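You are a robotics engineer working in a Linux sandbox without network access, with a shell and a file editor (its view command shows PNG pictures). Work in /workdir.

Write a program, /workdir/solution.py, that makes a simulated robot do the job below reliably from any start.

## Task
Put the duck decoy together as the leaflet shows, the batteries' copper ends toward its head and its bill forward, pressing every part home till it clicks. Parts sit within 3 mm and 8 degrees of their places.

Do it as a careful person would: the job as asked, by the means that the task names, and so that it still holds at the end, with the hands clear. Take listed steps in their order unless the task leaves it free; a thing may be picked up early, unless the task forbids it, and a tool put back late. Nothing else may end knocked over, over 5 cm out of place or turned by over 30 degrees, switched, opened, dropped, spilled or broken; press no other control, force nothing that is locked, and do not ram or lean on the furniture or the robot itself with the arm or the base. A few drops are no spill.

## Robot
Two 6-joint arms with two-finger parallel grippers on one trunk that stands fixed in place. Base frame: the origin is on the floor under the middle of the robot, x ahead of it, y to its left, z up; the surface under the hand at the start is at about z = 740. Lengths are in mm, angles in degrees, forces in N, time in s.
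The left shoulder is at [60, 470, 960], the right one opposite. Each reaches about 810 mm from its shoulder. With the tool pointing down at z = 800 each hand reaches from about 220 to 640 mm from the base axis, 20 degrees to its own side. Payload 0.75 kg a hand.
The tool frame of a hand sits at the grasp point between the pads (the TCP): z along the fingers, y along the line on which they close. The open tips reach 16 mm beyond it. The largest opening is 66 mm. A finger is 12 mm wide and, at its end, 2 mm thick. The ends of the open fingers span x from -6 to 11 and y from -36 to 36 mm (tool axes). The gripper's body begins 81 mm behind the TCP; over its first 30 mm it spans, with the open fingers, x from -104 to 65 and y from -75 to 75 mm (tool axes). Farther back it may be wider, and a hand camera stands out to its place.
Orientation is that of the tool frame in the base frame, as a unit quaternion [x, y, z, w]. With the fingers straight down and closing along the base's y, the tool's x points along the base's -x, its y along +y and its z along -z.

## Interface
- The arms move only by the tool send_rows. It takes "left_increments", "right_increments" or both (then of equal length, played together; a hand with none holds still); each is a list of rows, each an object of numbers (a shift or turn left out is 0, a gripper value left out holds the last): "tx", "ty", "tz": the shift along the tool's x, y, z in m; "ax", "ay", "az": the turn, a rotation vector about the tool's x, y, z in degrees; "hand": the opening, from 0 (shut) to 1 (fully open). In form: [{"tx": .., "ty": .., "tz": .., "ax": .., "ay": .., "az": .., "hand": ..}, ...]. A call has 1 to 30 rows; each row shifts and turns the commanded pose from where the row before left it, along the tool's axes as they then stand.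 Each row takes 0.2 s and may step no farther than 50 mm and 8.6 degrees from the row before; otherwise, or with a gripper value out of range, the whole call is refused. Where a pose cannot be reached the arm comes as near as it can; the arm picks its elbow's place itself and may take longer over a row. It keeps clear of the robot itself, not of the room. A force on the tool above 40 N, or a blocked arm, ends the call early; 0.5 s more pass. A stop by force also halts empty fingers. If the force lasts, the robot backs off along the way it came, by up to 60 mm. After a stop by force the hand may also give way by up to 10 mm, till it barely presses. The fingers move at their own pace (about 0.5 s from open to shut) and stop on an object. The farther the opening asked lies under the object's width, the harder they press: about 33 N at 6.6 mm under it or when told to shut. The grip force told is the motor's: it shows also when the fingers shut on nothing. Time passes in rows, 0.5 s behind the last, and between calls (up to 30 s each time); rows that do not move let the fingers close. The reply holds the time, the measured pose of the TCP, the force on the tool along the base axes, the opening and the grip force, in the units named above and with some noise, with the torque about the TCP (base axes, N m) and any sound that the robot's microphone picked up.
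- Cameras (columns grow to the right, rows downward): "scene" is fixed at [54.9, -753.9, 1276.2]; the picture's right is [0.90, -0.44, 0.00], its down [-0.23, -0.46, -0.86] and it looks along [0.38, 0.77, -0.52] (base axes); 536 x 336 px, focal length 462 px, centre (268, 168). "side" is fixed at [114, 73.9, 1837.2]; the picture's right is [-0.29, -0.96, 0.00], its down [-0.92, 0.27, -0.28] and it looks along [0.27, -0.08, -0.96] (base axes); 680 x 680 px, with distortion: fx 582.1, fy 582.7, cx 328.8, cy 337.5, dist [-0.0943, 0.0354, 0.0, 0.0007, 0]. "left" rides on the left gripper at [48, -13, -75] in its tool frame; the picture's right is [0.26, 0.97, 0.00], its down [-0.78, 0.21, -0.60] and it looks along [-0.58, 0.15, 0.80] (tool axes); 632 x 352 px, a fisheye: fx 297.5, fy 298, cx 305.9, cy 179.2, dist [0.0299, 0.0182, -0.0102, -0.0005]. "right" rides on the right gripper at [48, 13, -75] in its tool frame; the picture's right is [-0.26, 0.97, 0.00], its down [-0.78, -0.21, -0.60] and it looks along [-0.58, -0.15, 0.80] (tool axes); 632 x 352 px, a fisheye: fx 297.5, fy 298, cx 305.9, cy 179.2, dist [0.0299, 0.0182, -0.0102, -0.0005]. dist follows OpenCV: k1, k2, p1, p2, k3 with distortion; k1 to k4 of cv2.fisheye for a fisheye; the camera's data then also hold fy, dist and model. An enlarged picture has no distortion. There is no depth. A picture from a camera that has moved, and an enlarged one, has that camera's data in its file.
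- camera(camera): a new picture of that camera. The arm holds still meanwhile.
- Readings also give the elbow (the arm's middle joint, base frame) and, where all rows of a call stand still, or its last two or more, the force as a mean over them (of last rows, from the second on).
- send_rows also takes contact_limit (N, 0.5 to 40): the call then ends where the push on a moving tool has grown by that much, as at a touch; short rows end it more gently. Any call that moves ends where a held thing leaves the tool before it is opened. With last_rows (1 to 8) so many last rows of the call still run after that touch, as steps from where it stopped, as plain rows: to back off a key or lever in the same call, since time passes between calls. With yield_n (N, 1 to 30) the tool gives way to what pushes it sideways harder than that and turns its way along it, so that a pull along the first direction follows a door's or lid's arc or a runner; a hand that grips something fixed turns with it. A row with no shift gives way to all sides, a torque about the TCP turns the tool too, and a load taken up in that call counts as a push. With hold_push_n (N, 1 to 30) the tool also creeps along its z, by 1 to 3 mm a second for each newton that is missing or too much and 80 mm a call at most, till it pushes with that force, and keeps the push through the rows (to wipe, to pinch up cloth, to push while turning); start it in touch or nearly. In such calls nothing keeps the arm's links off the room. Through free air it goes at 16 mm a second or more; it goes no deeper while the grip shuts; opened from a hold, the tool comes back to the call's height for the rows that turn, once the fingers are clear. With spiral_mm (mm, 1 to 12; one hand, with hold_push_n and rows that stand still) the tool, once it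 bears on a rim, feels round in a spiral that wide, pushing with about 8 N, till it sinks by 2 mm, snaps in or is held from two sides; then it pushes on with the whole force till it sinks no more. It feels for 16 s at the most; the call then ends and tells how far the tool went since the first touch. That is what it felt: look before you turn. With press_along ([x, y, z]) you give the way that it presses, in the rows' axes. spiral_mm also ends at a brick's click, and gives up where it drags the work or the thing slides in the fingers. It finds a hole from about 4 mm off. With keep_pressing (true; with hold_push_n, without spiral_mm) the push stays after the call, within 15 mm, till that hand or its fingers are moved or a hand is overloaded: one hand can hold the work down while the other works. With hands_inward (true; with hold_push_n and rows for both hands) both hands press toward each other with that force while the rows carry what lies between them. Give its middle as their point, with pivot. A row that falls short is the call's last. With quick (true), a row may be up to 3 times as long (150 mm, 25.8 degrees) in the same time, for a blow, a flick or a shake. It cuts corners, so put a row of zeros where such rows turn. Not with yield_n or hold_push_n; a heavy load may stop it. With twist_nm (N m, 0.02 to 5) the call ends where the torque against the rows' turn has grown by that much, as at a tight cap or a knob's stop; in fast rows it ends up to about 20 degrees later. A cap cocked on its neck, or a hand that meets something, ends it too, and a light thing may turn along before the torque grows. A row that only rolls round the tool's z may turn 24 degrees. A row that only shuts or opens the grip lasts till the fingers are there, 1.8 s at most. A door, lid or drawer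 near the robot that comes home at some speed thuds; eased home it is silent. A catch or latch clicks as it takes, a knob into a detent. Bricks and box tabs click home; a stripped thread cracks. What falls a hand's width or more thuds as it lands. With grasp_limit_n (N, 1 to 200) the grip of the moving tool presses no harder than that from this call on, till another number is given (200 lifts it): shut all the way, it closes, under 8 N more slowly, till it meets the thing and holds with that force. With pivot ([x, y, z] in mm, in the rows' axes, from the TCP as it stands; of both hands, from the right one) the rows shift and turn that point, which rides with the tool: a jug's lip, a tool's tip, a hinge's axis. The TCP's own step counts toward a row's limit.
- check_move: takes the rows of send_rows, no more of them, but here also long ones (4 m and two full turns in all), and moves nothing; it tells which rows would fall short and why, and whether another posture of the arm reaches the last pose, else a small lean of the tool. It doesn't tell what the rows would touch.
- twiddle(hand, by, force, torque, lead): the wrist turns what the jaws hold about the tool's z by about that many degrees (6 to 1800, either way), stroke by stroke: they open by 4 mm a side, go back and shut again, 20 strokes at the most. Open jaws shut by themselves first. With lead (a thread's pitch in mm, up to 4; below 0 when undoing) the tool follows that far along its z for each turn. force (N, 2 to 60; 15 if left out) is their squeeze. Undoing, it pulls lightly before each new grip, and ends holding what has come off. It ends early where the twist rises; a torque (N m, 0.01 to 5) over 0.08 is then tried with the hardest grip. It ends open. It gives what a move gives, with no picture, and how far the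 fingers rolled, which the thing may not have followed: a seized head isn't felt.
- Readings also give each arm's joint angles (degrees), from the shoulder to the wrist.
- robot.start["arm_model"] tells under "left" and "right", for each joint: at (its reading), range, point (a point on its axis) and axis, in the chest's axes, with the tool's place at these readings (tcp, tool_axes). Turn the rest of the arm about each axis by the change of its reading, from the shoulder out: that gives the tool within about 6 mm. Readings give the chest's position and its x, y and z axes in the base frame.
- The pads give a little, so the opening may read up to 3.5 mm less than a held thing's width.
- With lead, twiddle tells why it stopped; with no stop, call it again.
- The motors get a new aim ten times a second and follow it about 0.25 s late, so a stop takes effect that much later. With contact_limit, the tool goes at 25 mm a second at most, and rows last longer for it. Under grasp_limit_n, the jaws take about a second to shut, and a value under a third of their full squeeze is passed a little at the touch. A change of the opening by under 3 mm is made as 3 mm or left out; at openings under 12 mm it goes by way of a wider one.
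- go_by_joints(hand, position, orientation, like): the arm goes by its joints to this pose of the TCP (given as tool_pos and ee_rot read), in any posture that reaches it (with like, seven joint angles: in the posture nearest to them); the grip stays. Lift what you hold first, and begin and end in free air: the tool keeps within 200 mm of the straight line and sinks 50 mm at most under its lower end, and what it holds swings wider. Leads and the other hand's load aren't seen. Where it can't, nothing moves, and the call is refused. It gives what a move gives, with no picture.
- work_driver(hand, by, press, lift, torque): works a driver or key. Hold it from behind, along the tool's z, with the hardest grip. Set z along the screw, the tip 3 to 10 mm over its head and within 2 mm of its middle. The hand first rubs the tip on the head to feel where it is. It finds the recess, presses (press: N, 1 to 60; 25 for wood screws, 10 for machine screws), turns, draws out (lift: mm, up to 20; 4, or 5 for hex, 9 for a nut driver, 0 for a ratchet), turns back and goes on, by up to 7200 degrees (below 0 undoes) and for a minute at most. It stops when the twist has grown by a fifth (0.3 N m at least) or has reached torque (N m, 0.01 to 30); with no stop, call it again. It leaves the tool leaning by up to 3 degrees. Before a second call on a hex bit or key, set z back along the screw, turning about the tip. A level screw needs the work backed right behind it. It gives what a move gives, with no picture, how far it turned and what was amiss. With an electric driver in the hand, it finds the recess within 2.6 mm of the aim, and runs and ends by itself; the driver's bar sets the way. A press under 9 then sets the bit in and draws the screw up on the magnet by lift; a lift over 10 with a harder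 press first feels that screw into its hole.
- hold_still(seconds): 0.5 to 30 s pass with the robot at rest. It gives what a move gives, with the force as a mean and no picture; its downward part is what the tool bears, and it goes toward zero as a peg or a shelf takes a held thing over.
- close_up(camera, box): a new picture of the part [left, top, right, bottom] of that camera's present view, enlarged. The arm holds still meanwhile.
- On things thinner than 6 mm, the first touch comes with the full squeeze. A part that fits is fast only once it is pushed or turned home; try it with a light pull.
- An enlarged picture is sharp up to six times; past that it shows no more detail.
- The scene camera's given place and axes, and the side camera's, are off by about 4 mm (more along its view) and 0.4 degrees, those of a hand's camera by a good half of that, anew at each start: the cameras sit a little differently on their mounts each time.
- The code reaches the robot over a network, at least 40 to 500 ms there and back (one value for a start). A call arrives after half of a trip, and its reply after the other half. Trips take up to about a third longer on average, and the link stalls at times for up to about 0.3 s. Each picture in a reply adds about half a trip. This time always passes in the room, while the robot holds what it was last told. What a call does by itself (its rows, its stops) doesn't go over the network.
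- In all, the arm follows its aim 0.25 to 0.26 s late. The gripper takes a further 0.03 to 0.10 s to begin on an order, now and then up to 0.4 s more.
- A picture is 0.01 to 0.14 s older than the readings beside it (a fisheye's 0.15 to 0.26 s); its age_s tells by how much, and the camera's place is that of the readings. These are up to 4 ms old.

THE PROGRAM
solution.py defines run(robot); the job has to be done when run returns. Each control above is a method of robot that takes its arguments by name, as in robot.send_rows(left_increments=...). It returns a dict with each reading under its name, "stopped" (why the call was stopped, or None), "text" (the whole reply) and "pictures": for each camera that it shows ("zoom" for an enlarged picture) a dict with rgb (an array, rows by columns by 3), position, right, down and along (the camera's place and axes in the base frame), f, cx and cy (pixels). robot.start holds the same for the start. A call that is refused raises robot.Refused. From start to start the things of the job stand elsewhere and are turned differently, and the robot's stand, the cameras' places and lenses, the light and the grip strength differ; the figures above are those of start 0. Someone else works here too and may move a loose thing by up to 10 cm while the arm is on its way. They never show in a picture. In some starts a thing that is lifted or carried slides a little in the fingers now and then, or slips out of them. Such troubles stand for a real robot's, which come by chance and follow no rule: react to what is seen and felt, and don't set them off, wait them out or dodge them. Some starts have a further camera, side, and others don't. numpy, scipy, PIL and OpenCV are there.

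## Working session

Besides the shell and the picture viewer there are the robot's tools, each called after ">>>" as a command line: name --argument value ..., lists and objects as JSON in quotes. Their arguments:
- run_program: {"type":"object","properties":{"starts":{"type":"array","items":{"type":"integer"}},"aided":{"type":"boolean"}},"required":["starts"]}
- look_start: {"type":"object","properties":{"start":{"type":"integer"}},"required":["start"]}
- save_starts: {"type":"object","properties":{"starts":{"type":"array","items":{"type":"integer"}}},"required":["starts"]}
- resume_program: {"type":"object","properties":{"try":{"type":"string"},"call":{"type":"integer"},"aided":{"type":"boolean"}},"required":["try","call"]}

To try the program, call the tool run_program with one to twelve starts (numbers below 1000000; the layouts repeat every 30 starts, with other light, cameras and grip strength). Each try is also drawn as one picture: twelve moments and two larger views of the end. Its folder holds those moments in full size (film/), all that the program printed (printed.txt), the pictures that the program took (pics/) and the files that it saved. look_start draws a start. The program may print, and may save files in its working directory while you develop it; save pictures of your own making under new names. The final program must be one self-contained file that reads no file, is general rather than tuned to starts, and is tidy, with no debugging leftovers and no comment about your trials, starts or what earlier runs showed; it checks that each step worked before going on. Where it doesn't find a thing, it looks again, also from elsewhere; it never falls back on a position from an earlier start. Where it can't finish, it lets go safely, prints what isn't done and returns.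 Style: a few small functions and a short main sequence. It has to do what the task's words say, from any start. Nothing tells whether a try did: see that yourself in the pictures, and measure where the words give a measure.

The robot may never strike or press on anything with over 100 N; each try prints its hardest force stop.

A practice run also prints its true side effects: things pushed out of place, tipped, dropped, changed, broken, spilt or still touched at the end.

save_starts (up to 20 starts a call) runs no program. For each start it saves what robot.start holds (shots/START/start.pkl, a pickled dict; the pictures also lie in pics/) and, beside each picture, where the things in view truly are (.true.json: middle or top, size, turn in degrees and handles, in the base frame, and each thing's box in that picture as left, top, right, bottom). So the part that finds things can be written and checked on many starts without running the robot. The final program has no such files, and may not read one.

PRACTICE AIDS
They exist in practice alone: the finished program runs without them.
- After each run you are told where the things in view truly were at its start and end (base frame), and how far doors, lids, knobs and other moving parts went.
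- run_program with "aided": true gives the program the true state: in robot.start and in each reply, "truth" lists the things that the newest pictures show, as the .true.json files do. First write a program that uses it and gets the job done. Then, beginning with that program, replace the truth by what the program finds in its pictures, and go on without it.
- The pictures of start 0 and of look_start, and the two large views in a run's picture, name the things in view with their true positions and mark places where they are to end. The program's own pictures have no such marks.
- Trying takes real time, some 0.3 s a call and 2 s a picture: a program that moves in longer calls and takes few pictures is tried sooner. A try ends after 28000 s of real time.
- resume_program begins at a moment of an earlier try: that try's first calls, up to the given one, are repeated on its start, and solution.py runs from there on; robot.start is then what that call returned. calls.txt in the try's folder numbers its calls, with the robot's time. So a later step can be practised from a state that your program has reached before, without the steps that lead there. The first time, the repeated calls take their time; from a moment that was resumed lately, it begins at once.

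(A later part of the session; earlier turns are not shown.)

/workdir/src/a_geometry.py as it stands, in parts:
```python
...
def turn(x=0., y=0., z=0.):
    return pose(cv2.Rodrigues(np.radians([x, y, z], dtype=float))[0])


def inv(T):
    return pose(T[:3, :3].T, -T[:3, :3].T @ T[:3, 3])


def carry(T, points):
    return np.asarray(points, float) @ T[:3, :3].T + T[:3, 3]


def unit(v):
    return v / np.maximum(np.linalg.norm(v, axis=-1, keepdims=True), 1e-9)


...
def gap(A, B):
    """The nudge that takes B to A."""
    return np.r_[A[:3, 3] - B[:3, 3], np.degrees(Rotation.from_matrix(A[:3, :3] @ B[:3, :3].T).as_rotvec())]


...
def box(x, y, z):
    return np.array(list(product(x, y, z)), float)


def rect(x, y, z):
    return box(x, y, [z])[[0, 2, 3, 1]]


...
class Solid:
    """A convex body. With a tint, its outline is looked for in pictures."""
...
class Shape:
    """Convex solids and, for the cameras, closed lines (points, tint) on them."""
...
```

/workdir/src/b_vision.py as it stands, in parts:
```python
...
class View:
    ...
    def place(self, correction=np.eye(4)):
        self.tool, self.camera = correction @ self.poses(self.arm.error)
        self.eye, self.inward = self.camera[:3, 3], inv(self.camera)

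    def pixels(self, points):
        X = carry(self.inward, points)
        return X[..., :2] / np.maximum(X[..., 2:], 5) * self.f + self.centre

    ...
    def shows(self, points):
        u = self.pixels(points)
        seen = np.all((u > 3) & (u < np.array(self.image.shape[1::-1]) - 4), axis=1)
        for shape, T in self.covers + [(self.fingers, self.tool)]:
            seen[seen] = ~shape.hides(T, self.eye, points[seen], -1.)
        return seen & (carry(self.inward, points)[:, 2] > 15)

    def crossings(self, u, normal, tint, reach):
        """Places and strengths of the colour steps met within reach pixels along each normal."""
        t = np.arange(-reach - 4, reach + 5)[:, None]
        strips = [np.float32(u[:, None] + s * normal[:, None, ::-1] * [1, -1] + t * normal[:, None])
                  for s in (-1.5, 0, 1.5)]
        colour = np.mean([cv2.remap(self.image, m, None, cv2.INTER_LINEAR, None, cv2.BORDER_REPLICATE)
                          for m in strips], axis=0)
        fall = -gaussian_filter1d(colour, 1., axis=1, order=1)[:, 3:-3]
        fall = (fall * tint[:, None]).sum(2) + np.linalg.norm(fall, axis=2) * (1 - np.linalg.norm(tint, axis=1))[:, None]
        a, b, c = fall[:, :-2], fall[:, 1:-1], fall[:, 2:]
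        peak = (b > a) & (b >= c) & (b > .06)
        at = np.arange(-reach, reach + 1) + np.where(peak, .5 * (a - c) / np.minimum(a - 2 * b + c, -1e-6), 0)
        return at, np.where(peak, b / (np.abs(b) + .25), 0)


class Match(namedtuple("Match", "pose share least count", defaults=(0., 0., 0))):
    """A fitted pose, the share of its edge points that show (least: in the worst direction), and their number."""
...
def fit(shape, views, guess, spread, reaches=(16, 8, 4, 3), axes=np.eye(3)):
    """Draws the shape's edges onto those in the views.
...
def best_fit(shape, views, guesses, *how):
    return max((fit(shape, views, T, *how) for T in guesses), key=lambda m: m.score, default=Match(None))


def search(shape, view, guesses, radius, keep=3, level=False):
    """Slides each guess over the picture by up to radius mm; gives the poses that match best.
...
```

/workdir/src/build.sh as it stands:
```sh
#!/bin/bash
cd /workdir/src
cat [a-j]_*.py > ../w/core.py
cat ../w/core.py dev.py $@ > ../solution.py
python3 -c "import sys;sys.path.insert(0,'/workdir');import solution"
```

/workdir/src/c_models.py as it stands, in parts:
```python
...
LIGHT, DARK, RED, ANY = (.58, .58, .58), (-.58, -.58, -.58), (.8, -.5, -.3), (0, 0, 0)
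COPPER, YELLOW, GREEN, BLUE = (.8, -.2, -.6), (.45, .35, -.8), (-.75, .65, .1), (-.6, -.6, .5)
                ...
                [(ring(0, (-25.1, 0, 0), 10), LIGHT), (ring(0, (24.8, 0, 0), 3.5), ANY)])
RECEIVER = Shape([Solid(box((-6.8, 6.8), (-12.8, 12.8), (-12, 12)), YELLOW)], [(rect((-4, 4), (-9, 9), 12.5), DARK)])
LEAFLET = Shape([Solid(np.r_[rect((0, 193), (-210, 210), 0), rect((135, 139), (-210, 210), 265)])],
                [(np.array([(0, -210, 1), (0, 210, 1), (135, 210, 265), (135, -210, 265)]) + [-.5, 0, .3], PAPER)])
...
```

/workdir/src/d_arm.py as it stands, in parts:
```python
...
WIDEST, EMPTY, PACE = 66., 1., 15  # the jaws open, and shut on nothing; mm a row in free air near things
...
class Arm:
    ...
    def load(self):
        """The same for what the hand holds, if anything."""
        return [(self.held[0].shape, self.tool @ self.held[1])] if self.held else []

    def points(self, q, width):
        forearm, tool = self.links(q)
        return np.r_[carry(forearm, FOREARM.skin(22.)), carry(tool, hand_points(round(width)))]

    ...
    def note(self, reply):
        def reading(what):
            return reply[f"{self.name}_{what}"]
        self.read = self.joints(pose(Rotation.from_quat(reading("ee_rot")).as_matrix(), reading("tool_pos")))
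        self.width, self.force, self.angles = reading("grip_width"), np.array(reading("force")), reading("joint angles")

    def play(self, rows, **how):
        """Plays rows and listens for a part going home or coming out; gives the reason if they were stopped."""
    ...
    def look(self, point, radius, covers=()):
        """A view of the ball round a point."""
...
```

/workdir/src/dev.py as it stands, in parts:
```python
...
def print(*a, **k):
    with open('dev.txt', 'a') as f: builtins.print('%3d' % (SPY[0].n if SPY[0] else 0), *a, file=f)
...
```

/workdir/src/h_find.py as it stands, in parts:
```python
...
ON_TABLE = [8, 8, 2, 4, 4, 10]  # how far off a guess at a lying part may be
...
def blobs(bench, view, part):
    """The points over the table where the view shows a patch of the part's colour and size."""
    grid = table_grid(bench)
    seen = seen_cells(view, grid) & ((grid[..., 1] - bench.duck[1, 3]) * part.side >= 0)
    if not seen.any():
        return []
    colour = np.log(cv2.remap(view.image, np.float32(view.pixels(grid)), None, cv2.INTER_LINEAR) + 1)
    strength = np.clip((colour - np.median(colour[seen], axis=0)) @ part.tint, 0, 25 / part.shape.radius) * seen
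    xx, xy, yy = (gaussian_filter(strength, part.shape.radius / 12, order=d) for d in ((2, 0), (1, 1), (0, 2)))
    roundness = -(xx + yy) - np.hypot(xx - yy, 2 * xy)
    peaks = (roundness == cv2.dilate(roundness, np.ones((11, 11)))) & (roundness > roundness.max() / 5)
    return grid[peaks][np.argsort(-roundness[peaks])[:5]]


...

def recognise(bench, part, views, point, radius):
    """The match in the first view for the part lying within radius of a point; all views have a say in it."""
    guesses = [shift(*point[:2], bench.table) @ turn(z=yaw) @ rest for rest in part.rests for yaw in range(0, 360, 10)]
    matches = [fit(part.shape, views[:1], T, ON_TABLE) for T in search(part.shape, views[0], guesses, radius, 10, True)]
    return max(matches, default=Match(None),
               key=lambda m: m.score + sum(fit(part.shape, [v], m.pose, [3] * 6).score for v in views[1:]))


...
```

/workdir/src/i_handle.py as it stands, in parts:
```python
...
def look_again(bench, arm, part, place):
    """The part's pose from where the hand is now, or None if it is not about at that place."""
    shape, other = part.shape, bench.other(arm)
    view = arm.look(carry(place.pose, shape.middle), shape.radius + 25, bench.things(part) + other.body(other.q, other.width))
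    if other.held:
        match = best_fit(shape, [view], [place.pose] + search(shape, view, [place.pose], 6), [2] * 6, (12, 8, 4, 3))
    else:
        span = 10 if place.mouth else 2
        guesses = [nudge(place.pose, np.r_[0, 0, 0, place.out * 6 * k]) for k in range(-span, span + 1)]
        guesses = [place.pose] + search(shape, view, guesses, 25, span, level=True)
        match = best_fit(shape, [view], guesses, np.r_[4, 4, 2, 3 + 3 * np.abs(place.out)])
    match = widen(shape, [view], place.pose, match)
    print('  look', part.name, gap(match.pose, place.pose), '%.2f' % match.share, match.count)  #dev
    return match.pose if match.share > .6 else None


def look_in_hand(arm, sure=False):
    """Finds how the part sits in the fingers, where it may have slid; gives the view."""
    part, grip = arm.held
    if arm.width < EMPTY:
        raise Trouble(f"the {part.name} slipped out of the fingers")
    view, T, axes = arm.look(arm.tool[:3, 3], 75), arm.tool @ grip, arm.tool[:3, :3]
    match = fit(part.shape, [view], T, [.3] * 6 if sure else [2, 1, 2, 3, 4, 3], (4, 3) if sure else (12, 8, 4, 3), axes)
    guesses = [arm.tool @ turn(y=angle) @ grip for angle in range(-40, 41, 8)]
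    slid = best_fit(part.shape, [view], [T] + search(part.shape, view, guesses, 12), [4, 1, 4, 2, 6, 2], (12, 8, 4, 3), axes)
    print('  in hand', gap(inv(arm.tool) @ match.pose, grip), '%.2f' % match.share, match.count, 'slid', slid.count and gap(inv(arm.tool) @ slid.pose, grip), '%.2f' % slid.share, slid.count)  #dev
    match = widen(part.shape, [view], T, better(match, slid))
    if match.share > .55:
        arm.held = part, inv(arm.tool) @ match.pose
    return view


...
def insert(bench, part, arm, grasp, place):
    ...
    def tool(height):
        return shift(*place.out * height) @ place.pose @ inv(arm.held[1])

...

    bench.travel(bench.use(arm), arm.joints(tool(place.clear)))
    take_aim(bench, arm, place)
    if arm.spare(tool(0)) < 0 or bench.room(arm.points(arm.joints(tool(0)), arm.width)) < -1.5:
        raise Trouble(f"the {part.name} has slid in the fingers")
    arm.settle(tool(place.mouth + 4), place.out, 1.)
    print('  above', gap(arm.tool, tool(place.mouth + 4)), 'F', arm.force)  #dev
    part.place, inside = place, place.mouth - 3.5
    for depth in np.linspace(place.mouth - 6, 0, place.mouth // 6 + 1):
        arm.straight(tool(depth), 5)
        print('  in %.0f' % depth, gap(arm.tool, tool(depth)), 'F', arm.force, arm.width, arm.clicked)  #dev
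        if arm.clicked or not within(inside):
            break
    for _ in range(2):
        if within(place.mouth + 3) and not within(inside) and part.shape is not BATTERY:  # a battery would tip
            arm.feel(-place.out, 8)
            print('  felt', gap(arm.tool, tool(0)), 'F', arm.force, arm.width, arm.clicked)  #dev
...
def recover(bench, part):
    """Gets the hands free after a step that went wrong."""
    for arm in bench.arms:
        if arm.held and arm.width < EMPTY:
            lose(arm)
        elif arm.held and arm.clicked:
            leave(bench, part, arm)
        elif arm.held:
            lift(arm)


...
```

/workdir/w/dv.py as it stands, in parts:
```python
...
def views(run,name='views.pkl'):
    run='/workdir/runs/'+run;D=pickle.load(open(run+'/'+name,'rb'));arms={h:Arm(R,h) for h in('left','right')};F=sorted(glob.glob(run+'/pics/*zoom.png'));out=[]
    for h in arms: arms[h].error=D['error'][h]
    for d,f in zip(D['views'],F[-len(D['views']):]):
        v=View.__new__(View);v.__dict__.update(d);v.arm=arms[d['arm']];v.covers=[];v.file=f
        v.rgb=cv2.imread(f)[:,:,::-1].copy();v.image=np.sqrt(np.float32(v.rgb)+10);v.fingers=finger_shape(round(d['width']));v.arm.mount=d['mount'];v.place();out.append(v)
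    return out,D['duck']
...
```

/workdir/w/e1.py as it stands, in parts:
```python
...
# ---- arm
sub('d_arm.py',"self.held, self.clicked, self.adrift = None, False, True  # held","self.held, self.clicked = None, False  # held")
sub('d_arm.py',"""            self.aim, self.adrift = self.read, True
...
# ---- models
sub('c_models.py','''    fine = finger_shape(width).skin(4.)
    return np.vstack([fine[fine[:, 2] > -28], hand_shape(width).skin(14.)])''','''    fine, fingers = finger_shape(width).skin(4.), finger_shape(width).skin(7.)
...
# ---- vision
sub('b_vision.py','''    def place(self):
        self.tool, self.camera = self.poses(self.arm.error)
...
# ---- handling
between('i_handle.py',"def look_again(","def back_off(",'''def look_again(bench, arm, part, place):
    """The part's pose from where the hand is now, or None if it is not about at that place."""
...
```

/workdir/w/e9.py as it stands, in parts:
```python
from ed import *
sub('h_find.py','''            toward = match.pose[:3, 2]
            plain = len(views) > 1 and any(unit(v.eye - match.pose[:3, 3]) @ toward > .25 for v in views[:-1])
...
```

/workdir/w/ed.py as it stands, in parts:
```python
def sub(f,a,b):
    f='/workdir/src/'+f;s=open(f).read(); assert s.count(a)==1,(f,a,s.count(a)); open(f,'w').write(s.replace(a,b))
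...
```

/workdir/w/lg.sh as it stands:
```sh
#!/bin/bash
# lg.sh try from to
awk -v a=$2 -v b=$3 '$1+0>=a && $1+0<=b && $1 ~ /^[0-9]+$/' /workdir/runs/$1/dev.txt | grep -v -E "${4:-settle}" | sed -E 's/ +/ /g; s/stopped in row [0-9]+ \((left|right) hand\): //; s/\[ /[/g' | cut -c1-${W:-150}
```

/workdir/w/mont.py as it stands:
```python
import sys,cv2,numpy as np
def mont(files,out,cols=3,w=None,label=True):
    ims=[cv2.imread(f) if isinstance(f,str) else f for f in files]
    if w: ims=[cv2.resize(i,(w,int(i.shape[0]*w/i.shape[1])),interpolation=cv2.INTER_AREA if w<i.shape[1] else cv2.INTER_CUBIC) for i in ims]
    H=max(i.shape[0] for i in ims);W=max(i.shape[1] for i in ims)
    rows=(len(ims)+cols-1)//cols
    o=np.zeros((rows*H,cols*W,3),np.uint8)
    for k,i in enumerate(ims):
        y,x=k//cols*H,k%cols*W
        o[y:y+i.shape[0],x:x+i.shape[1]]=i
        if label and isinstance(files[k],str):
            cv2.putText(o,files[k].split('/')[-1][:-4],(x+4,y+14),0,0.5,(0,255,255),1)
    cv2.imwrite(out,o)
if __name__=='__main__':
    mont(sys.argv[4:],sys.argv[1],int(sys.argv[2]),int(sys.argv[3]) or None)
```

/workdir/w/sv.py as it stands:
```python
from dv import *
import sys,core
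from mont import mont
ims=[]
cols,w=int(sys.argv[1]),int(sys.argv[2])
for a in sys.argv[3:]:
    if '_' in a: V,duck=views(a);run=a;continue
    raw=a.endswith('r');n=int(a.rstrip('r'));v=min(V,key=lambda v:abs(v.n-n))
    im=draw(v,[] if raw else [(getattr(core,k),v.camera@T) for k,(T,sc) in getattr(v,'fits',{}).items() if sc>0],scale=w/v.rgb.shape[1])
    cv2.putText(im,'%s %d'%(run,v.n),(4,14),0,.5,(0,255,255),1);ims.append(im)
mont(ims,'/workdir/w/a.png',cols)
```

```bash
cd /workdir; W=170 w/lg.sh 029_start2 140 246 | grep -v -E "press (8|14|20|26|32) |wide|duck|at grasp"; echo; W=170 w/lg.sh 029_start28 150 212 | grep -v -E "press (8|14|20|26|32) |wide|duck|at grasp"
```

```text
141 above [1. -0. 0.5 -0.2 -0.1 0. ] F [-2.4 2.2 -1.2]
142 in 18 [-0.4 0.1 -5. 0.3 0.2 0. ] F [1.3 -1.9 0.2] 25.2 False
143 in 14 [-0.5 -0.4 -0.1 0.2 0.1 0.1] F [4.4 -5. -1.1] 25.2 False
144 in 9 [-0.4 0.4 -0.8 0. -0.1 0.2] F [3. -3.1 0.2] 25.2 False
145 in 4 [-0.3 -0.5 -1.8 0.2 0.1 0.2] F [-4.6 3.2 -0.2] 25.2 False
146 in 0 [-0.7 -0.3 2.8 -0.1 -0. 0.1] F [5. -5.6 -0.9] 25.2 False
150 press 6.666666666666667 [-3.4 -0.8 -1.7 -0.1 0.1 -0.3] F [-3.9 2.8 10.4] 25.2 False
152 poke left [-0. -0. -1.]
156 look battery [0.1 1.2 2.1 0.4 -0.6 0.1] 0.76 230
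164 press 38 [0.3 1.8 -0.4 0. -0.3 0. ] F [5.6 -4.9 37.8] 0.0 False
165 ** None the force on the tool passed its limit a []
165 press 44 [0.2 2.4 -0.2 0.1 -0.2 0. ] F [0.1 -0.2 -0.4] 0.0 False
166 the battery has not clicked
166 battery 11 L26[0. 0. -1.] L26[0. -0. -1.] [463.4 93.7 849.4]
170 look battery [-0.8 -0.1 -0.2 1. 0.7 0.2] 0.91 263
173 width 27.5 26 [-0.1 -2.4 -1.3 -0.3 -0.4 -0.2] [2.7 -2.7 4.4]
174 ** None the force on the tool passed its limit a []
174 the left arm was stopped: the force on the tool passed its limit at 49 N (the readings are from after the stop); the commanded pose is now the measured one
174 battery 34 held R50[-0.4 0.8 -0.5] L26[0. -0.9 -0.3] L26[0.3 -0. -1. ] [352.1 -65.5 940.1]
178 in hand [0.9 -0.1 -0.6 0.2 0.5 -0.6] 0.18 152 slid [-16.1 9.4 -9.5 -5.9 -49.2 -0.3] 0.17 90
182 look battery [0.3 0.4 6.6 1.6 1.3 0.8] 0.19 195
185 width 8.5 50 [0.4 -0.6 -2.2 -0.1 -0.4 0.1] [0. -2.6 0.7]
187 the fingers missed the battery
187 battery 6 held L28[0. -0. -1.] [466.7 93.3 849. ]
193 in hand [-0. 0.1 -0.1 0. 0. 0.1] 0.17 158 slid [1.9 8.9 3.9 -4. -21. -0.6] 0.42 109
198 second [-5.2 0.1 6.3 1.7 0.4 -0.4] 2 0.23 232
200 above [0. 0.2 0.4 0.1 0.1 -0. ] F [-2.5 2. -0.8]
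201 in 18 [-0.1 0.1 -0.7 0.1 -0. -0. ] F [2.4 -2. 2.2] 27.2 False
202 in 14 [-0.3 0.4 0.9 -0. -0.2 -0.1] F [1.2 -0.4 1.2] 27.2 False
203 in 9 [0.8 -1. 2.4 -0.4 -0.5 -0.1] F [-1.9 0. 0.3] 27.2 False
204 in 4 [-0.1 0.2 -0.8 -0. -0.1 -0.1] F [-2.1 1.6 0.4] 27.2 False
205 in 0 [0.1 0. 0.7 -0. -0.1 -0.1] F [0.7 -1.4 1.4] 27.2 False
208 press 4.666666666666667 [-1.4 1.5 -8.3 0.1 0.3 0.2] F [-4.7 3.5 7.9] 26.5 False
210 poke left [-0. 0. -1.]
214 look battery [-2.9 -1.4 8.2 7.2 0. -0.4] 0.88 268
214 the battery is not as it was seen before
214 battery 18 L26[0.3 -0. -1. ] L26[0.3 -0. -1. ] [462.4 93.4 849. ]
218 look battery [-0.8 0.4 0.2 1.6 -0.5 0.2] 0.89 270
223 width 24.8 26 [1. -1.2 7.2 -0.3 -0.4 -0. ] [-7.7 7.8 8.2]
225 in hand [-2.6 0.2 1.1 0.5 0.3 0.2] 0.80 128 slid [-2.6 0.2 1.2 0. 0.3 0.2] 0.80 128
225 battery 2 held L26[0.3 0. -1. ] [466.7 93.3 849. ]
228 in hand [0. 0. 0. -0. 0. -0.1] 0.77 128 slid [-0. 0.1 0.1 -0.1 0.1 -0.2] 0.79 128
233 second [0.2 0.2 -0.3 0.3 0.1 0.4] 2 0.84 245
236 above [-0.2 -0.4 -0.3 -0.1 -0. -0.1] F [-0.4 0.6 -1.8]
237 in 18 [-0.8 0.6 -1.3 0.1 0.1 -0.1] F [-0.7 0.4 -0.3] 24.8 False
238 in 14 [-0.8 0.7 -1.2 0. -0. -0.1] F [-0.5 -0.2 0.6] 24.8 False
239 in 9 [0.6 -1.4 1.1 -0.3 -0.3 0. ] F [-3.1 2.9 -0.3] 24.8 False
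240 in 4 [-0.8 0.5 -0.7 0. 0.1 -0.1] F [0.6 -1.2 1.2] 24.8 False
241 in 0 [1. -0.3 2. -0.2 -0.3 0. ] F [0.4 2. 0.8] 24.8 False
242 ** snap None []
243 press 2.6666666666666665 [0.7 0.1 -0.2 -0.1 -0.3 -0.1] F [-0.8 0.7 10.3] 24.8 True
246 look battery [-0.6 -0.1 0.8 0.5 -0.4 -0.3] 0.85 275
246 STATE s1 call 246 time 563.2 real 529
246 battery 17 L26[0.1 0.2 -1. ] L26[-0.3 0. -1. ] [282.9 30.3 751.2]

153 second [-0.5 -0. -1.6 0.1 -1. 0.2] 2 0.63 239
155 above [0.4 -0.6 0.3 0.2 -0.2 -0.2] F [2.8 -2.4 -0.6]
156 in 18 [0.2 0.6 0.6 -0.3 -0.1 0.1] F [0. -0.7 0.6] 25.1 False
157 in 14 [0.8 1.7 0.9 0.2 -0.2 -0.2] F [0.7 -0.6 0.2] 25.1 False
158 in 9 [-0.8 -0.4 -0.4 0.1 0.3 -0.2] F [0.2 -0.6 -0.2] 25.1 False
159 in 4 [0.7 1. 0.5 -0. 0.1 -0. ] F [-0.1 -0.4 0.6] 25.1 False
160 in 0 [0.7 -0.9 1.2 0.3 -0.5 -0.3] F [0.3 -1.7 1.8] 25.1 False
164 press 6.666666666666667 [-0.9 -1.1 -2.2 -0.1 0. -0.1] F [-2.5 -0.5 9.6] 25.0 False
166 poke left [-0. -0. -1.]
170 look battery [-2.3 1.6 1.6 1.5 0.6 -1.3] 0.85 262
178 press 38 [0.3 -0.2 -0.2 -0.2 -0.3 -0. ] F [8.8 -4.8 37. ] 0.0 False
179 ** None the force on the tool passed its limit a []
179 press 44 [-0.1 -0.3 0.3 -0.3 -0.3 -0. ] F [0.7 0.2 0.3] 0.0 False
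180 the battery has not clicked
180 battery 15 L26[-0. 0. -1.] L26[0. 0. -1.] [461.4 197.7 848.1]
184 look battery [-0.2 -0.8 0.3 1.3 -0.1 1. ] 0.87 264
187 width 25.0 26 [0.6 0.1 -0.5 -0.1 -0. 0.2] [1.4 -2.1 10.6]
189 in hand [-0.5 0.8 0.2 -0.1 0.1 0.1] 0.77 132 slid [-0.5 0.8 0.2 -0. 0. 0. ] 0.77 132
189 battery 4 held L26[-0. -0.1 -1. ] [464.6 197.2 848.6]
192 in hand [0. 0.2 -0. 0. 0. 0. ] 0.77 133 slid [0. 0.2 -0.1 0.2 0.1 0.2] 0.81 134
197 second [-0.5 0.4 1.4 -0.9 -0. 0.1] 2 0.79 234
199 above [-0.3 0.8 -1. 0.1 0.2 0.1] F [-3.7 2.5 -1.7]
200 in 18 [-0.1 0.1 0.5 0. 0. 0.1] F [0.8 -0.4 1.2] 25.0 False
201 in 14 [0.2 -0.2 0.6 -0. 0. 0.2] F [-0.1 -1.2 0.5] 25.0 False
202 in 9 [-0.1 0. 0.9 -0. 0. 0.1] F [1.1 -0.6 -0.7] 25.0 False
203 in 4 [0.4 -0.3 0.6 -0. 0. 0.2] F [-0.2 -0.9 1.1] 25.0 False
204 in 0 [0.7 0. 1.3 -0. 0. 0.1] F [0.1 0.1 8.7] 25.0 False
207 ** snap None []
208 press 6.666666666666667 [-0.1 0.2 0.9 -0. 0.1 0.2] F [-2.9 2. 11.1] 24.9 True
211 look battery [-0.1 -0.1 0.2 1.3 0.5 -0.5] 0.86 260
211 STATE s1 call 211 time 518.7 real 454
211 battery 21 R50[0.1 0. -1. ] L26[-0.2 -1. -0.2] L26[0. 0. -1.] [479.1 -46.6 751.4]
```

```bash
cd /workdir/w; export OMP_NUM_THREADS=1 OPENBLAS_NUM_THREADS=1; python3 sv.py 4 330 029_start2 146 156 170 178 206 214 218 029_start28 161 170 184 211
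```

```text
(no output)
```

View /workdir/w/a.png

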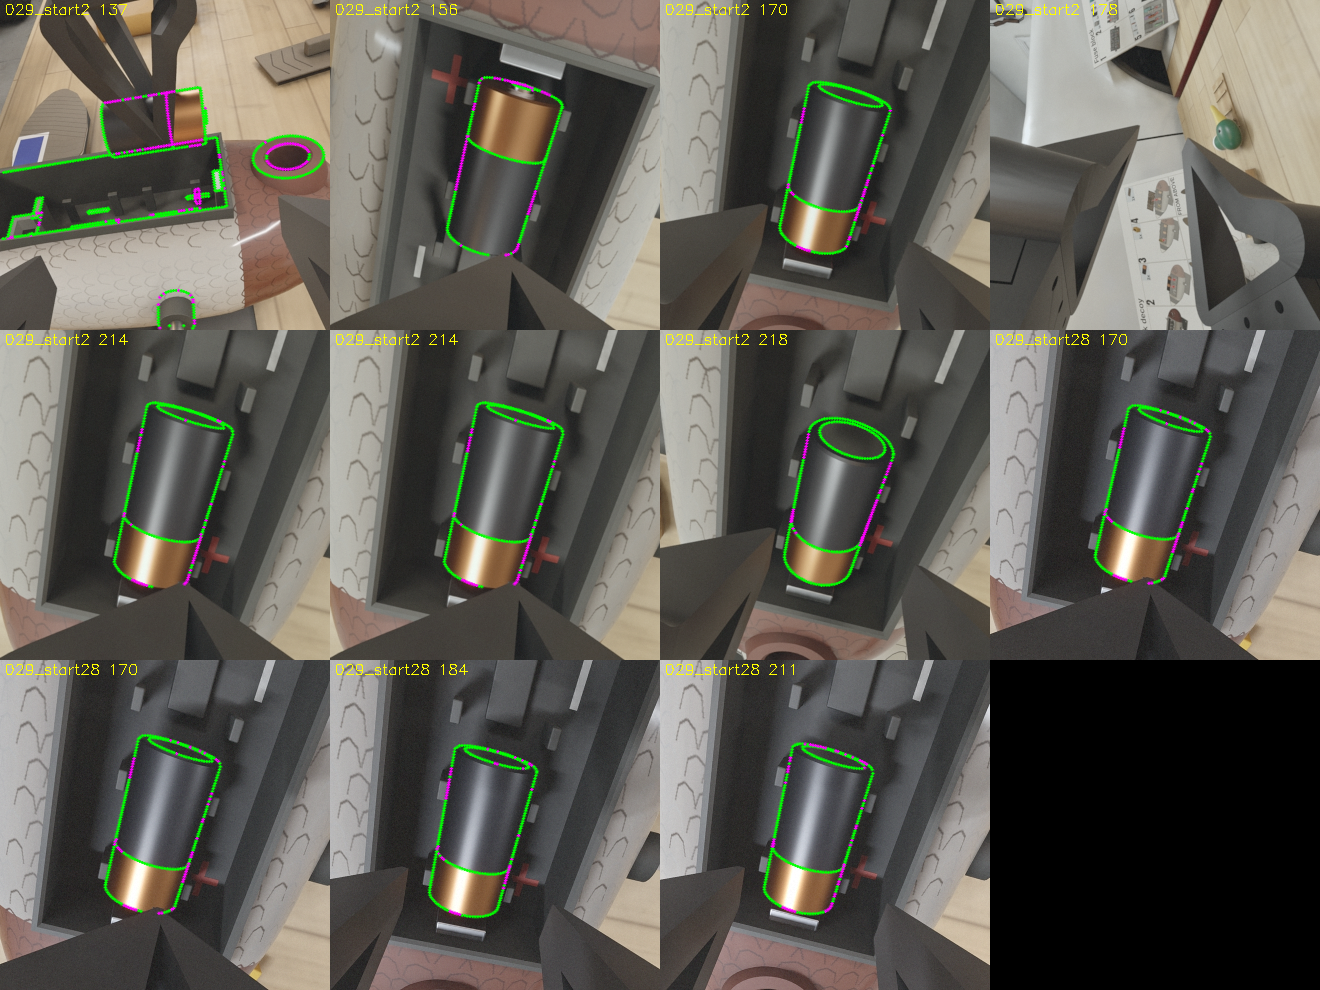

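```bash
cd /workdir; python3 w/ins.py battery 029 | sed -E 's/ d\([^)]*\)[0-9]+//g; s/ (18|14|9)\([^)]*\)//g; s/029_start//' | cut -c1-230; W=170 w/lg.sh 029_start2 146 150;  W=170 w/lg.sh 029_start28 160 164
```

```text
2 127 L26[0. -0. -1.] S(-0.3 -0.4 -1.5 -0.3 -1.2 0.9) 2 0.67 203 a(1.0 0 0.5) 4(-0.3 -0.5 -1.8) 0(-0.7 -0.3 2.8) p20(-3.3 -0.7 -1.6) POKE L(0.1 1.2 2.1 0.4 -0.6 0.1)0.76 p38(0.3 1.8 -0.4) *passed p44(0.2 2.4 -0.2)
2 187 L28[0. -0. -1.] S(-5.2 0.1 6.3 1.7 0.4 -0.4) 2 0.23 232 a(0 0.2 0.4) 4(-0.1 0.2 -0.8) 0(0.1 0 0.7) p14(-1.4 1.6 -8.3) POKE L(-2.9 -1.4 8.2 7.2 0 -0.4)0.88
2 225 L26[0.3 0. -1. ] S(0.2 0.2 -0.3 0.3 0.1 0.4) 2 0.84 245 a(-0.2 -0.4 -0.3) 4(-0.8 0.5 -0.7) 0(1.0 -0.3 2.0) *snap p8(0.8 0.1 -0.2) L(-0.6 -0.1 0.8)0.85
2 257 L26[-0.3 -0. -1. ] S(0.2 0.1 -0.2 0.1 -0.7 -0.5) 2 0.72 216 a(0.5 -0.5 -1.2) 4(-0.2 -0.2 0.5) 0(0.6 -0.7 2.1) p8(0.1 -0.5 0.4) *snap p14(0.1 -0.5 0.4) L(0.7 -0.3 1.2)0.84
5 105 R26[-0. -0. -1.] S(0.3 0 -0.7 1.2 -0.1 0) 2 0.78 205 a(-0.4 0.6 1.7) 4(-1.0 -0.7 -1.4) 0(0.2 0.3 2.3) *snap p8(0 -0.2 -0.2) L(0 0.5 0)0.89
5 134 R26[-0. -0. -1.] S(0.2 1.1 -1.0 -0.4 0.4 1.5) 2 0.64 225 a(-0.9 0.2 -1.2) 4(-0.3 0.4 0.4) 0(-0.3 0.4 1.0) *snap p8(-0.8 0.5 -0.2) L(-0.3 0 -0.4)0.70
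8 98 R26[0.3 0. -1. ] S(-0.3 0.2 0.3 -0.9 0.1 0.2) 2 0.71 225 a(0 -0.7 0.7) 4(-0.8 -0.3 0.9) 0(0.8 -0.1 3.2) p14(0.1 -1.4 -0.4) *snap p20(0.2 -1.3 -0.5) L(0 -0.5 0.5)0.87
8 161 R26[0. 0. -1.] S(-0.8 0.7 0.9 -0.1 1.8 -0.8) 2 0.52 204 a(0.5 -0.4 0.2) 4(0 0.3 1.0) 0(-0.2 0.6 1.6) p20(-0.3 0.5 1.2) POKE L(0 -1.5 -2.0 -0.1 -6.7 0.6)0.71 *snap L(-0.3 -0.4 0.6)0.65
9 121 L26[-0. -0. -1.] S(0.7 -0.4 0.5 0.5 -0.7 2.0) 2 0.53 245 a(-0.7 0.5 -2.8) 4(0.5 -0.7 1.9) 0(0.2 -1.9 2.3) p8(-0.4 -1.8 0.1) *snap p14(-0.7 -1.7 -0.4) L(-0.2 0.1 0)0.80
9 173 L26[0. 0. -1.] S(-0.2 -0.5 -0.8 0.2 -0.4 1.6) 2 0.65 254 a(0.4 0.5 0) 4(0.5 -0.5 2.0) 0(0.6 -1.7 3.4) p8(-1.3 -2.4 -0.7) *snap p14(-1.3 -2.5 -1.2) L(-0.4 -0.1 0.1)0.82
10 132 L26[0. 0. -1.] S(-0.1 0.2 0.2 -2.4 -0.1 0.4) 2 0.55 233 a(-1.3 0.4 0) 4(0.3 0 -1.4) 0(-0.2 0 0.7) *snap p8(0 0.1 0.7) L(0.1 -0.2 0.1)0.90
10 186 L26[0. 0. -1.] S(-0.2 0 0.3 -1.9 0 0) 2 0.54 215 a(0.6 0.7 -0.6) 4(-0.4 -1.4 1.1) 0(-1.0 -0.4 0.7) p14(-0.5 0.1 -1.3) *snap p20(-0.5 0.1 -1.3) L(-2.2 -0.6 4.0)0.60
12 128 L26[0.3 0. -1. ] S(0.6 0.6 -0.5 0.2 -0.6 1.3) 2 0.76 237 a(-0.9 -0.3 -0.7) 4(-0.2 0.4 -0.9) 0(0.3 0.3 0.8) p20(0.4 0.5 0.6) POKE L(-0.7 -0.4 -0.6 -0.3 0.1 -0.3)0.73 *snap p8(0.3 0 -0.5) L(0 -0.2 0.3)0.72
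12 173 L26[0.3 -0. -1. ] S(0.6 -0.4 -1.1 0.4 0.2 -1.8) 2 0.72 223 a(-0.6 0.3 -1.0) 4(1.2 -0.3 1.5) 0(1.3 -0.3 1.9) p8(1.1 -0.1 -0.2) *snap p14(1.0 0 -0.3) L(0.4 -0.3 0)0.64
15 121 R26[0.3 -0. -1. ] S(0 0 -0.1 -1.4 0 -0.1) 2 0.56 275 a(-0.3 -0.2 0.3) 4(-0.1 0.5 0.6) 0(0.8 0.6 0.4) p14(0.7 0.6 -0.7) *snap p20(0.7 0.6 -0.9) L(0.6 -0.6 -0.2)0.86
15 156 R26[-0. 0. -1.] S(0.7 0.7 0.2 -0.6 0.6 -2.5) 2 0.63 235 a(-0.1 0.4 0.2) 4(-0.5 -0.4 -1.2) 0(0.2 -0.2 0.1) p14(-0.1 -0.1 -0.7) *snap p20(0 -0.1 -0.8) L(-0.8 0.4 -1.0)0.81
28 142 L26[-0. 0. -1.] S(-0.5 0 -1.6 0.1 -1.0 0.2) 2 0.63 239 a(0.4 -0.6 0.3) 4(0.7 1.0 0.5) 0(0.7 -0.9 1.2) p20(-0.8 -1.1 -2.3) POKE L(-2.3 1.6 1.6 1.5 0.6 -1.3)0.85 p38(0.3 -0.2 -0.2) *passed p44(-0.1 -0.3 0.3)
28 189 L26[-0. -0.1 -1. ] S(-0.5 0.4 1.4 -0.9 0 0.1) 2 0.79 234 a(-0.3 0.8 -1.0) 4(0.4 -0.3 0.6) 0(0.7 0 1.3) p14(0.8 0.1 0.8) *snap p20(0.7 0 0.8) L(-0.1 -0.1 0.2)0.86
28 236 L26[0. -0. -1.] S(1.4 0.2 -1.1 0 -0.2 0) 2 0.69 239
28 280 L26[-0. -0. -1.] S(-0.7 -0.1 0.1 0.7 2.5 0.4) 2 0.69 220 a(0.6 0 0.5) 4(0.4 -0.8 1.1) 0(0.1 -1.0 1.8) p14(0.1 -1.0 -1.1) *snap p20(0.2 -1.0 -1.2) L(-0.6 -0.7 0.2)0.88
146 in 0 [-0.7 -0.3 2.8 -0.1 -0. 0.1] F [5. -5.6 -0.9] 25.2 False
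147 press 8 [-2.9 -1.1 -0.9 -0.1 0.1 -0.3] F [-1.2 -1.2 5.9] 25.2 False
148 press 14 [-3.3 -0.7 -1.7 -0.1 -0. -0.3] F [2.5 -3.3 18.8] 25.2 False
149 press 20 [-3.3 -0.7 -1.6 -0.1 0.1 -0.3] F [-2.7 -1. 17.1] 25.2 False
150 press 6.666666666666667 [-3.4 -0.8 -1.7 -0.1 0.1 -0.3] F [-3.9 2.8 10.4] 25.2 False
160 in 0 [0.7 -0.9 1.2 0.3 -0.5 -0.3] F [0.3 -1.7 1.8] 25.1 False
161 press 8 [-1.2 -1. -1.6 0.4 0. -0.2] F [-1.1 0.1 5.3] 25.1 False
162 press 14 [-0.8 -1.1 -2.2 -0.1 0.1 -0.1] F [0.4 -1.1 17.9] 25.0 False
163 press 20 [-0.8 -1.1 -2.3 -0.1 0. -0.1] F [2.1 -2.7 22.7] 25.0 False
164 press 6.666666666666667 [-0.9 -1.1 -2.2 -0.1 0. -0.1] F [-2.5 -0.5 9.6] 25.0 False
```

```bash
cd /workdir/w; cp -r ../src ../old/src_029; cat ed.py; python3 - <<'E'
import pickle
L=pickle.load(open('/workdir/runs/029_start2/log.pkl','rb'))
for r in L[171:180]:
    print(r['n'],r['call'],r.get('left_grip_width'),r.get('left_grip_force'))
import glob,numpy as np
for d in sorted(glob.glob('/workdir/runs/029_*')):
    L=pickle.load(open(d+'/log.pkl','rb'));cmd={'left':1,'right':1};F=[]
    for r in L:
        for a in cmd:
            for row in r['args'].get(a+'_increments',[]): cmd[a]=row.get('hand',cmd[a])
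            if cmd[a]==0 and r.get(a+'_grip_width',0)>1: F.append(r[a+'_grip_force'])
    print(d[-8:],np.percentile(F,[0,1,5,50,100]))
E
```

```text
def sub(f,a,b):
    f='/workdir/src/'+f;s=open(f).read(); assert s.count(a)==1,(f,a,s.count(a)); open(f,'w').write(s.replace(a,b))
def between(f,a,z,b):
    """replace from a up to (not including) z"""
    f='/workdir/src/'+f;s=open(f).read(); assert s.count(a)==1,(f,a,s.count(a)); i=s.index(a); k=s.index(z,i+len(a)) if z else len(s); open(f,'w').write(s[:i]+b+s[k:])
172 send_rows 34.0 0.0
173 send_rows 27.5 33.3
174 send_rows 37.1 0.1
175 go_by_joints 27.2 0.0
176 send_rows 27.2 0.1
177 send_rows 27.2 0.0
178 close_up None None
179 send_rows 27.2 0.2
180 go_by_joints 27.2 0.1
_start10 [31.5 31.7 32.3 33.  33.8]
_start12 [32.3   32.319 32.5   33.    33.7  ]
_start15 [31.7 32.  32.3 33.  33.9]
9_start2 [ 0.   0.   0.1 32.9 33.9]
_start28 [31.2   31.279 31.595 32.    33.   ]
9_start5 [29.2   29.376 29.6   30.    30.8  ]
9_start8 [32.  32.3 32.5 32.9 33.8]
9_start9 [32.2   32.368 32.5   33.    33.9  ]
```

```bash
cd /workdir/w; export OMP_NUM_THREADS=1 OPENBLAS_NUM_THREADS=1; cat > e2.py <<'E'
from ed import *
sub('d_arm.py','''reading("joint angles")
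''','''reading("joint angles")
        self.empty = self.width < EMPTY or reading("grip_force") < 5
''')
sub('i_handle.py','''    if arm.width < EMPTY:
        raise''','''    if arm.empty:
        raise''')
sub('i_handle.py','if arm.held and arm.width < EMPTY:','if arm.held and arm.empty:')
sub('i_handle.py','np.linspace(place.mouth - 6, 0, place.mouth // 6 + 1)','np.linspace(place.mouth - 6, -2.5, place.mouth // 6 + 1)')
sub('b_vision.py','''    def crossings(''','''    def colours(self, points):
        """The logarithms of red, green and blue at a grid of points."""
        return np.log(cv2.remap(self.image, np.float32(self.pixels(points)), None, cv2.INTER_LINEAR) + 1)

    def crossings(''')
sub('h_find.py','''    colour = np.log(cv2.remap(view.image, np.float32(view.pixels(grid)), None, cv2.INTER_LINEAR) + 1)
''','''    colour = view.colours(grid)
''')
sub('h_find.py','''def recognise(''','''def by_label(shape, views, T):
    """The pose T; but the receiver, alike on four sides, is turned where T has its label on a plain yellow one."""
    if shape is not RECEIVER:
        return T
    case = best_fit(CASE, views[:1], [T] + search(CASE, views[0], [T], 8), [3] * 6, (12, 8, 4, 3))
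    sides, plain = np.array([turn(x=angle) for angle in range(0, 360, 90)]), np.array([-.5, 0, -.1, 0])
    for view, (k, side) in product(views, enumerate(case.pose @ sides)):
        spots = carry(side, box((-2, 0, 2), (-6.5, -4, 4, 6.5), [12.5]))
        if case.share > .7 and unit(view.eye - spots[0]) @ side[:3, 2] > .2:
            plain[k] += np.mean(view.shows(spots) * np.where(view.colours(spots[None]) @ [1, 0, -1] > .35, 1, -.2))
    if plain.argmin(): print('   label turned', plain, '%.2f' % case.share)  #dev
    return T @ sides[plain.argmin()]


def recognise(''')
sub('h_find.py','''    return max(matches, default=Match(None),
               key=lambda m: m.score + sum(fit(part.shape, [v], m.pose, [3] * 6).score for v in views[1:]))
''','''    match = max(matches, default=Match(None),
                key=lambda m: m.score + sum(fit(part.shape, [v], m.pose, [3] * 6).score for v in views[1:]))
    return fit(part.shape, views[:1], by_label(part.shape, views, match.pose), ON_TABLE) if part.shape is RECEIVER and match.count else match
''')
sub('c_models.py','''RECEIVER = Shape([Solid(box((-6.8, 6.8), (-12.8, 12.8), (-12, 12)), YELLOW)], [(rect((-4, 4), (-9, 9), 12.5), DARK)])
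''','''CASE = Shape([Solid(box((-6.8, 6.8), (-12.8, 12.8), (-12, 12)), YELLOW)])
RECEIVER = Shape(CASE.solids, [(rect((-4, 4), (-9, 9), 12.5), DARK)])
''')
sub('i_handle.py','''    return match.pose if match.share > .6 else None''','''    return by_label(shape, [view], match.pose) if match.share > .55 else None''')
sub('i_handle.py','''    view, T, axes = arm.look(arm.tool[:3, 3], 75), arm.tool @ grip, arm.tool[:3, :3]
''','''    view = arm.look(arm.tool[:3, 3], 75)
    T, axes = by_label(part.shape, [view], arm.tool @ grip), arm.tool[:3, :3]
    grip = inv(arm.tool) @ T
''')
sub('i_handle.py','''    if match.share > .55:
        arm.held = part, inv(arm.tool) @ match.pose
''','''    arm.held = part, inv(arm.tool) @ (match.pose if match.share > .55 else T)
''')
E
python3 e2.py; cd ../src; ./build.sh x5.py; cd ../w; cat > t31.py <<'E'
from dv import *
import sys,core
core.print=lambda *a:None
FACES=np.array([turn(x=a) for a in (0,90,180,270)])
for run in sys.argv[1:]:
    V,duck=views(run);out=[]
    for v in V:
        if 'RECEIVER' in v.fits and v.fits['RECEIVER'][1]>10:
            T=v.camera@v.fits['RECEIVER'][0]
            r=''
            for F in FACES:
                B=by_label(RECEIVER,[v],T@F);r+=str(int(round(gap(inv(T)@B,np.eye(4))[3]/90))%4)
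            out.append('%d:%s'%(v.n,r))
    print(run,' '.join(out[:26]))
E
python3 t31.py 029_start{2,5,8,9,10,12,15,28}; cat t15.py
```

```text
029_start2 73:0121 79:0103 82:0121 284:0103 289:0103 293:0103 297:0121 304:0121 310:0121 315:0123 321:0123 327:0123 330:0123 345:0123 354:0123
029_start5 74:2121 77:0101 80:0123 161:0121 166:0121 169:0121 174:0123 180:0123 186:0123 189:0023 200:0123
029_start8 75:0323 78:0303 81:0123 84:0123 199:0323 204:0323 207:0323 211:0123 218:0123 223:0123 226:0123 240:0123
029_start9 83:2123 86:0103 89:0101 92:0323 95:0123 200:2123 205:0123 208:2123 212:0123 218:0123 224:0122 228:2123 234:2123 240:2123 244:0123 249:2123 257:2123 261:0123 266:2123 270:0122 276:0122 281:0123 292:2123 297:2123 300:0023 313:2123
029_start10 80:0103 83:0121 86:0123 215:0323 221:0123 225:0123 229:0121 237:0121 243:0121 247:0123 256:0123 261:0123 264:0023 279:0023 286:0123
029_start12 99:2123 102:0323 201:0123 208:0123 212:0123 216:0103 222:0133 228:0101 232:0123 240:0123 245:0123 248:0120 265:0123 273:0123
029_start15 86:0103 93:0103 96:0123 184:0323 189:0323 192:0123 196:0123 203:0123 208:0123 211:0123 226:0123 234:0123
029_start28 87:0121 90:0303 93:0123 96:0123 99:0123 310:0121 317:0123 321:0123 325:0121 331:0123 336:0121 341:0123 347:0123 353:0123 356:0120 364:0123
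from dv import *
from mont import mont
import sys
run,k=sys.argv[1],int(sys.argv[2]);V,duck=views(run);b=Bench(R,[]);b.duck=duck
b.parts=[battery(40),battery(-11.8),receiver(),hatch(),head(),wing(1),wing(-1)]
D=pickle.load(open(f'/workdir/runs/{run}/s{k}.pkl','rb'));b.leaflet=D['leaflet']
for p,d in zip(b.parts,D['parts']): p.place=d['place'] and Place(*d['place'][:4])
p=b.parts[k];p.place=None;ims=[]
for n in map(int,sys.argv[3:]):
    v=min(V,key=lambda v:abs(v.n-n));v.covers=b.things();items=[]
    for pt in blobs(b,v,p):
        m=recognise(b,p,[v],pt,10+p.shape.radius/2)
        if m.count:
            print(v.n,pt-duck[:3,3],'%.2f %.2f'%(m.share,m.least),m.count,'%.2f'%shown(v,p.shape,m.pose),m.pose[:3,2],m.pose[:3,3])
            if m.share>.6: items.append((p.shape,m.pose))
    ims.append(draw(v,items,scale=660/v.rgb.shape[1]))
mont(ims,'a.png',2)
```

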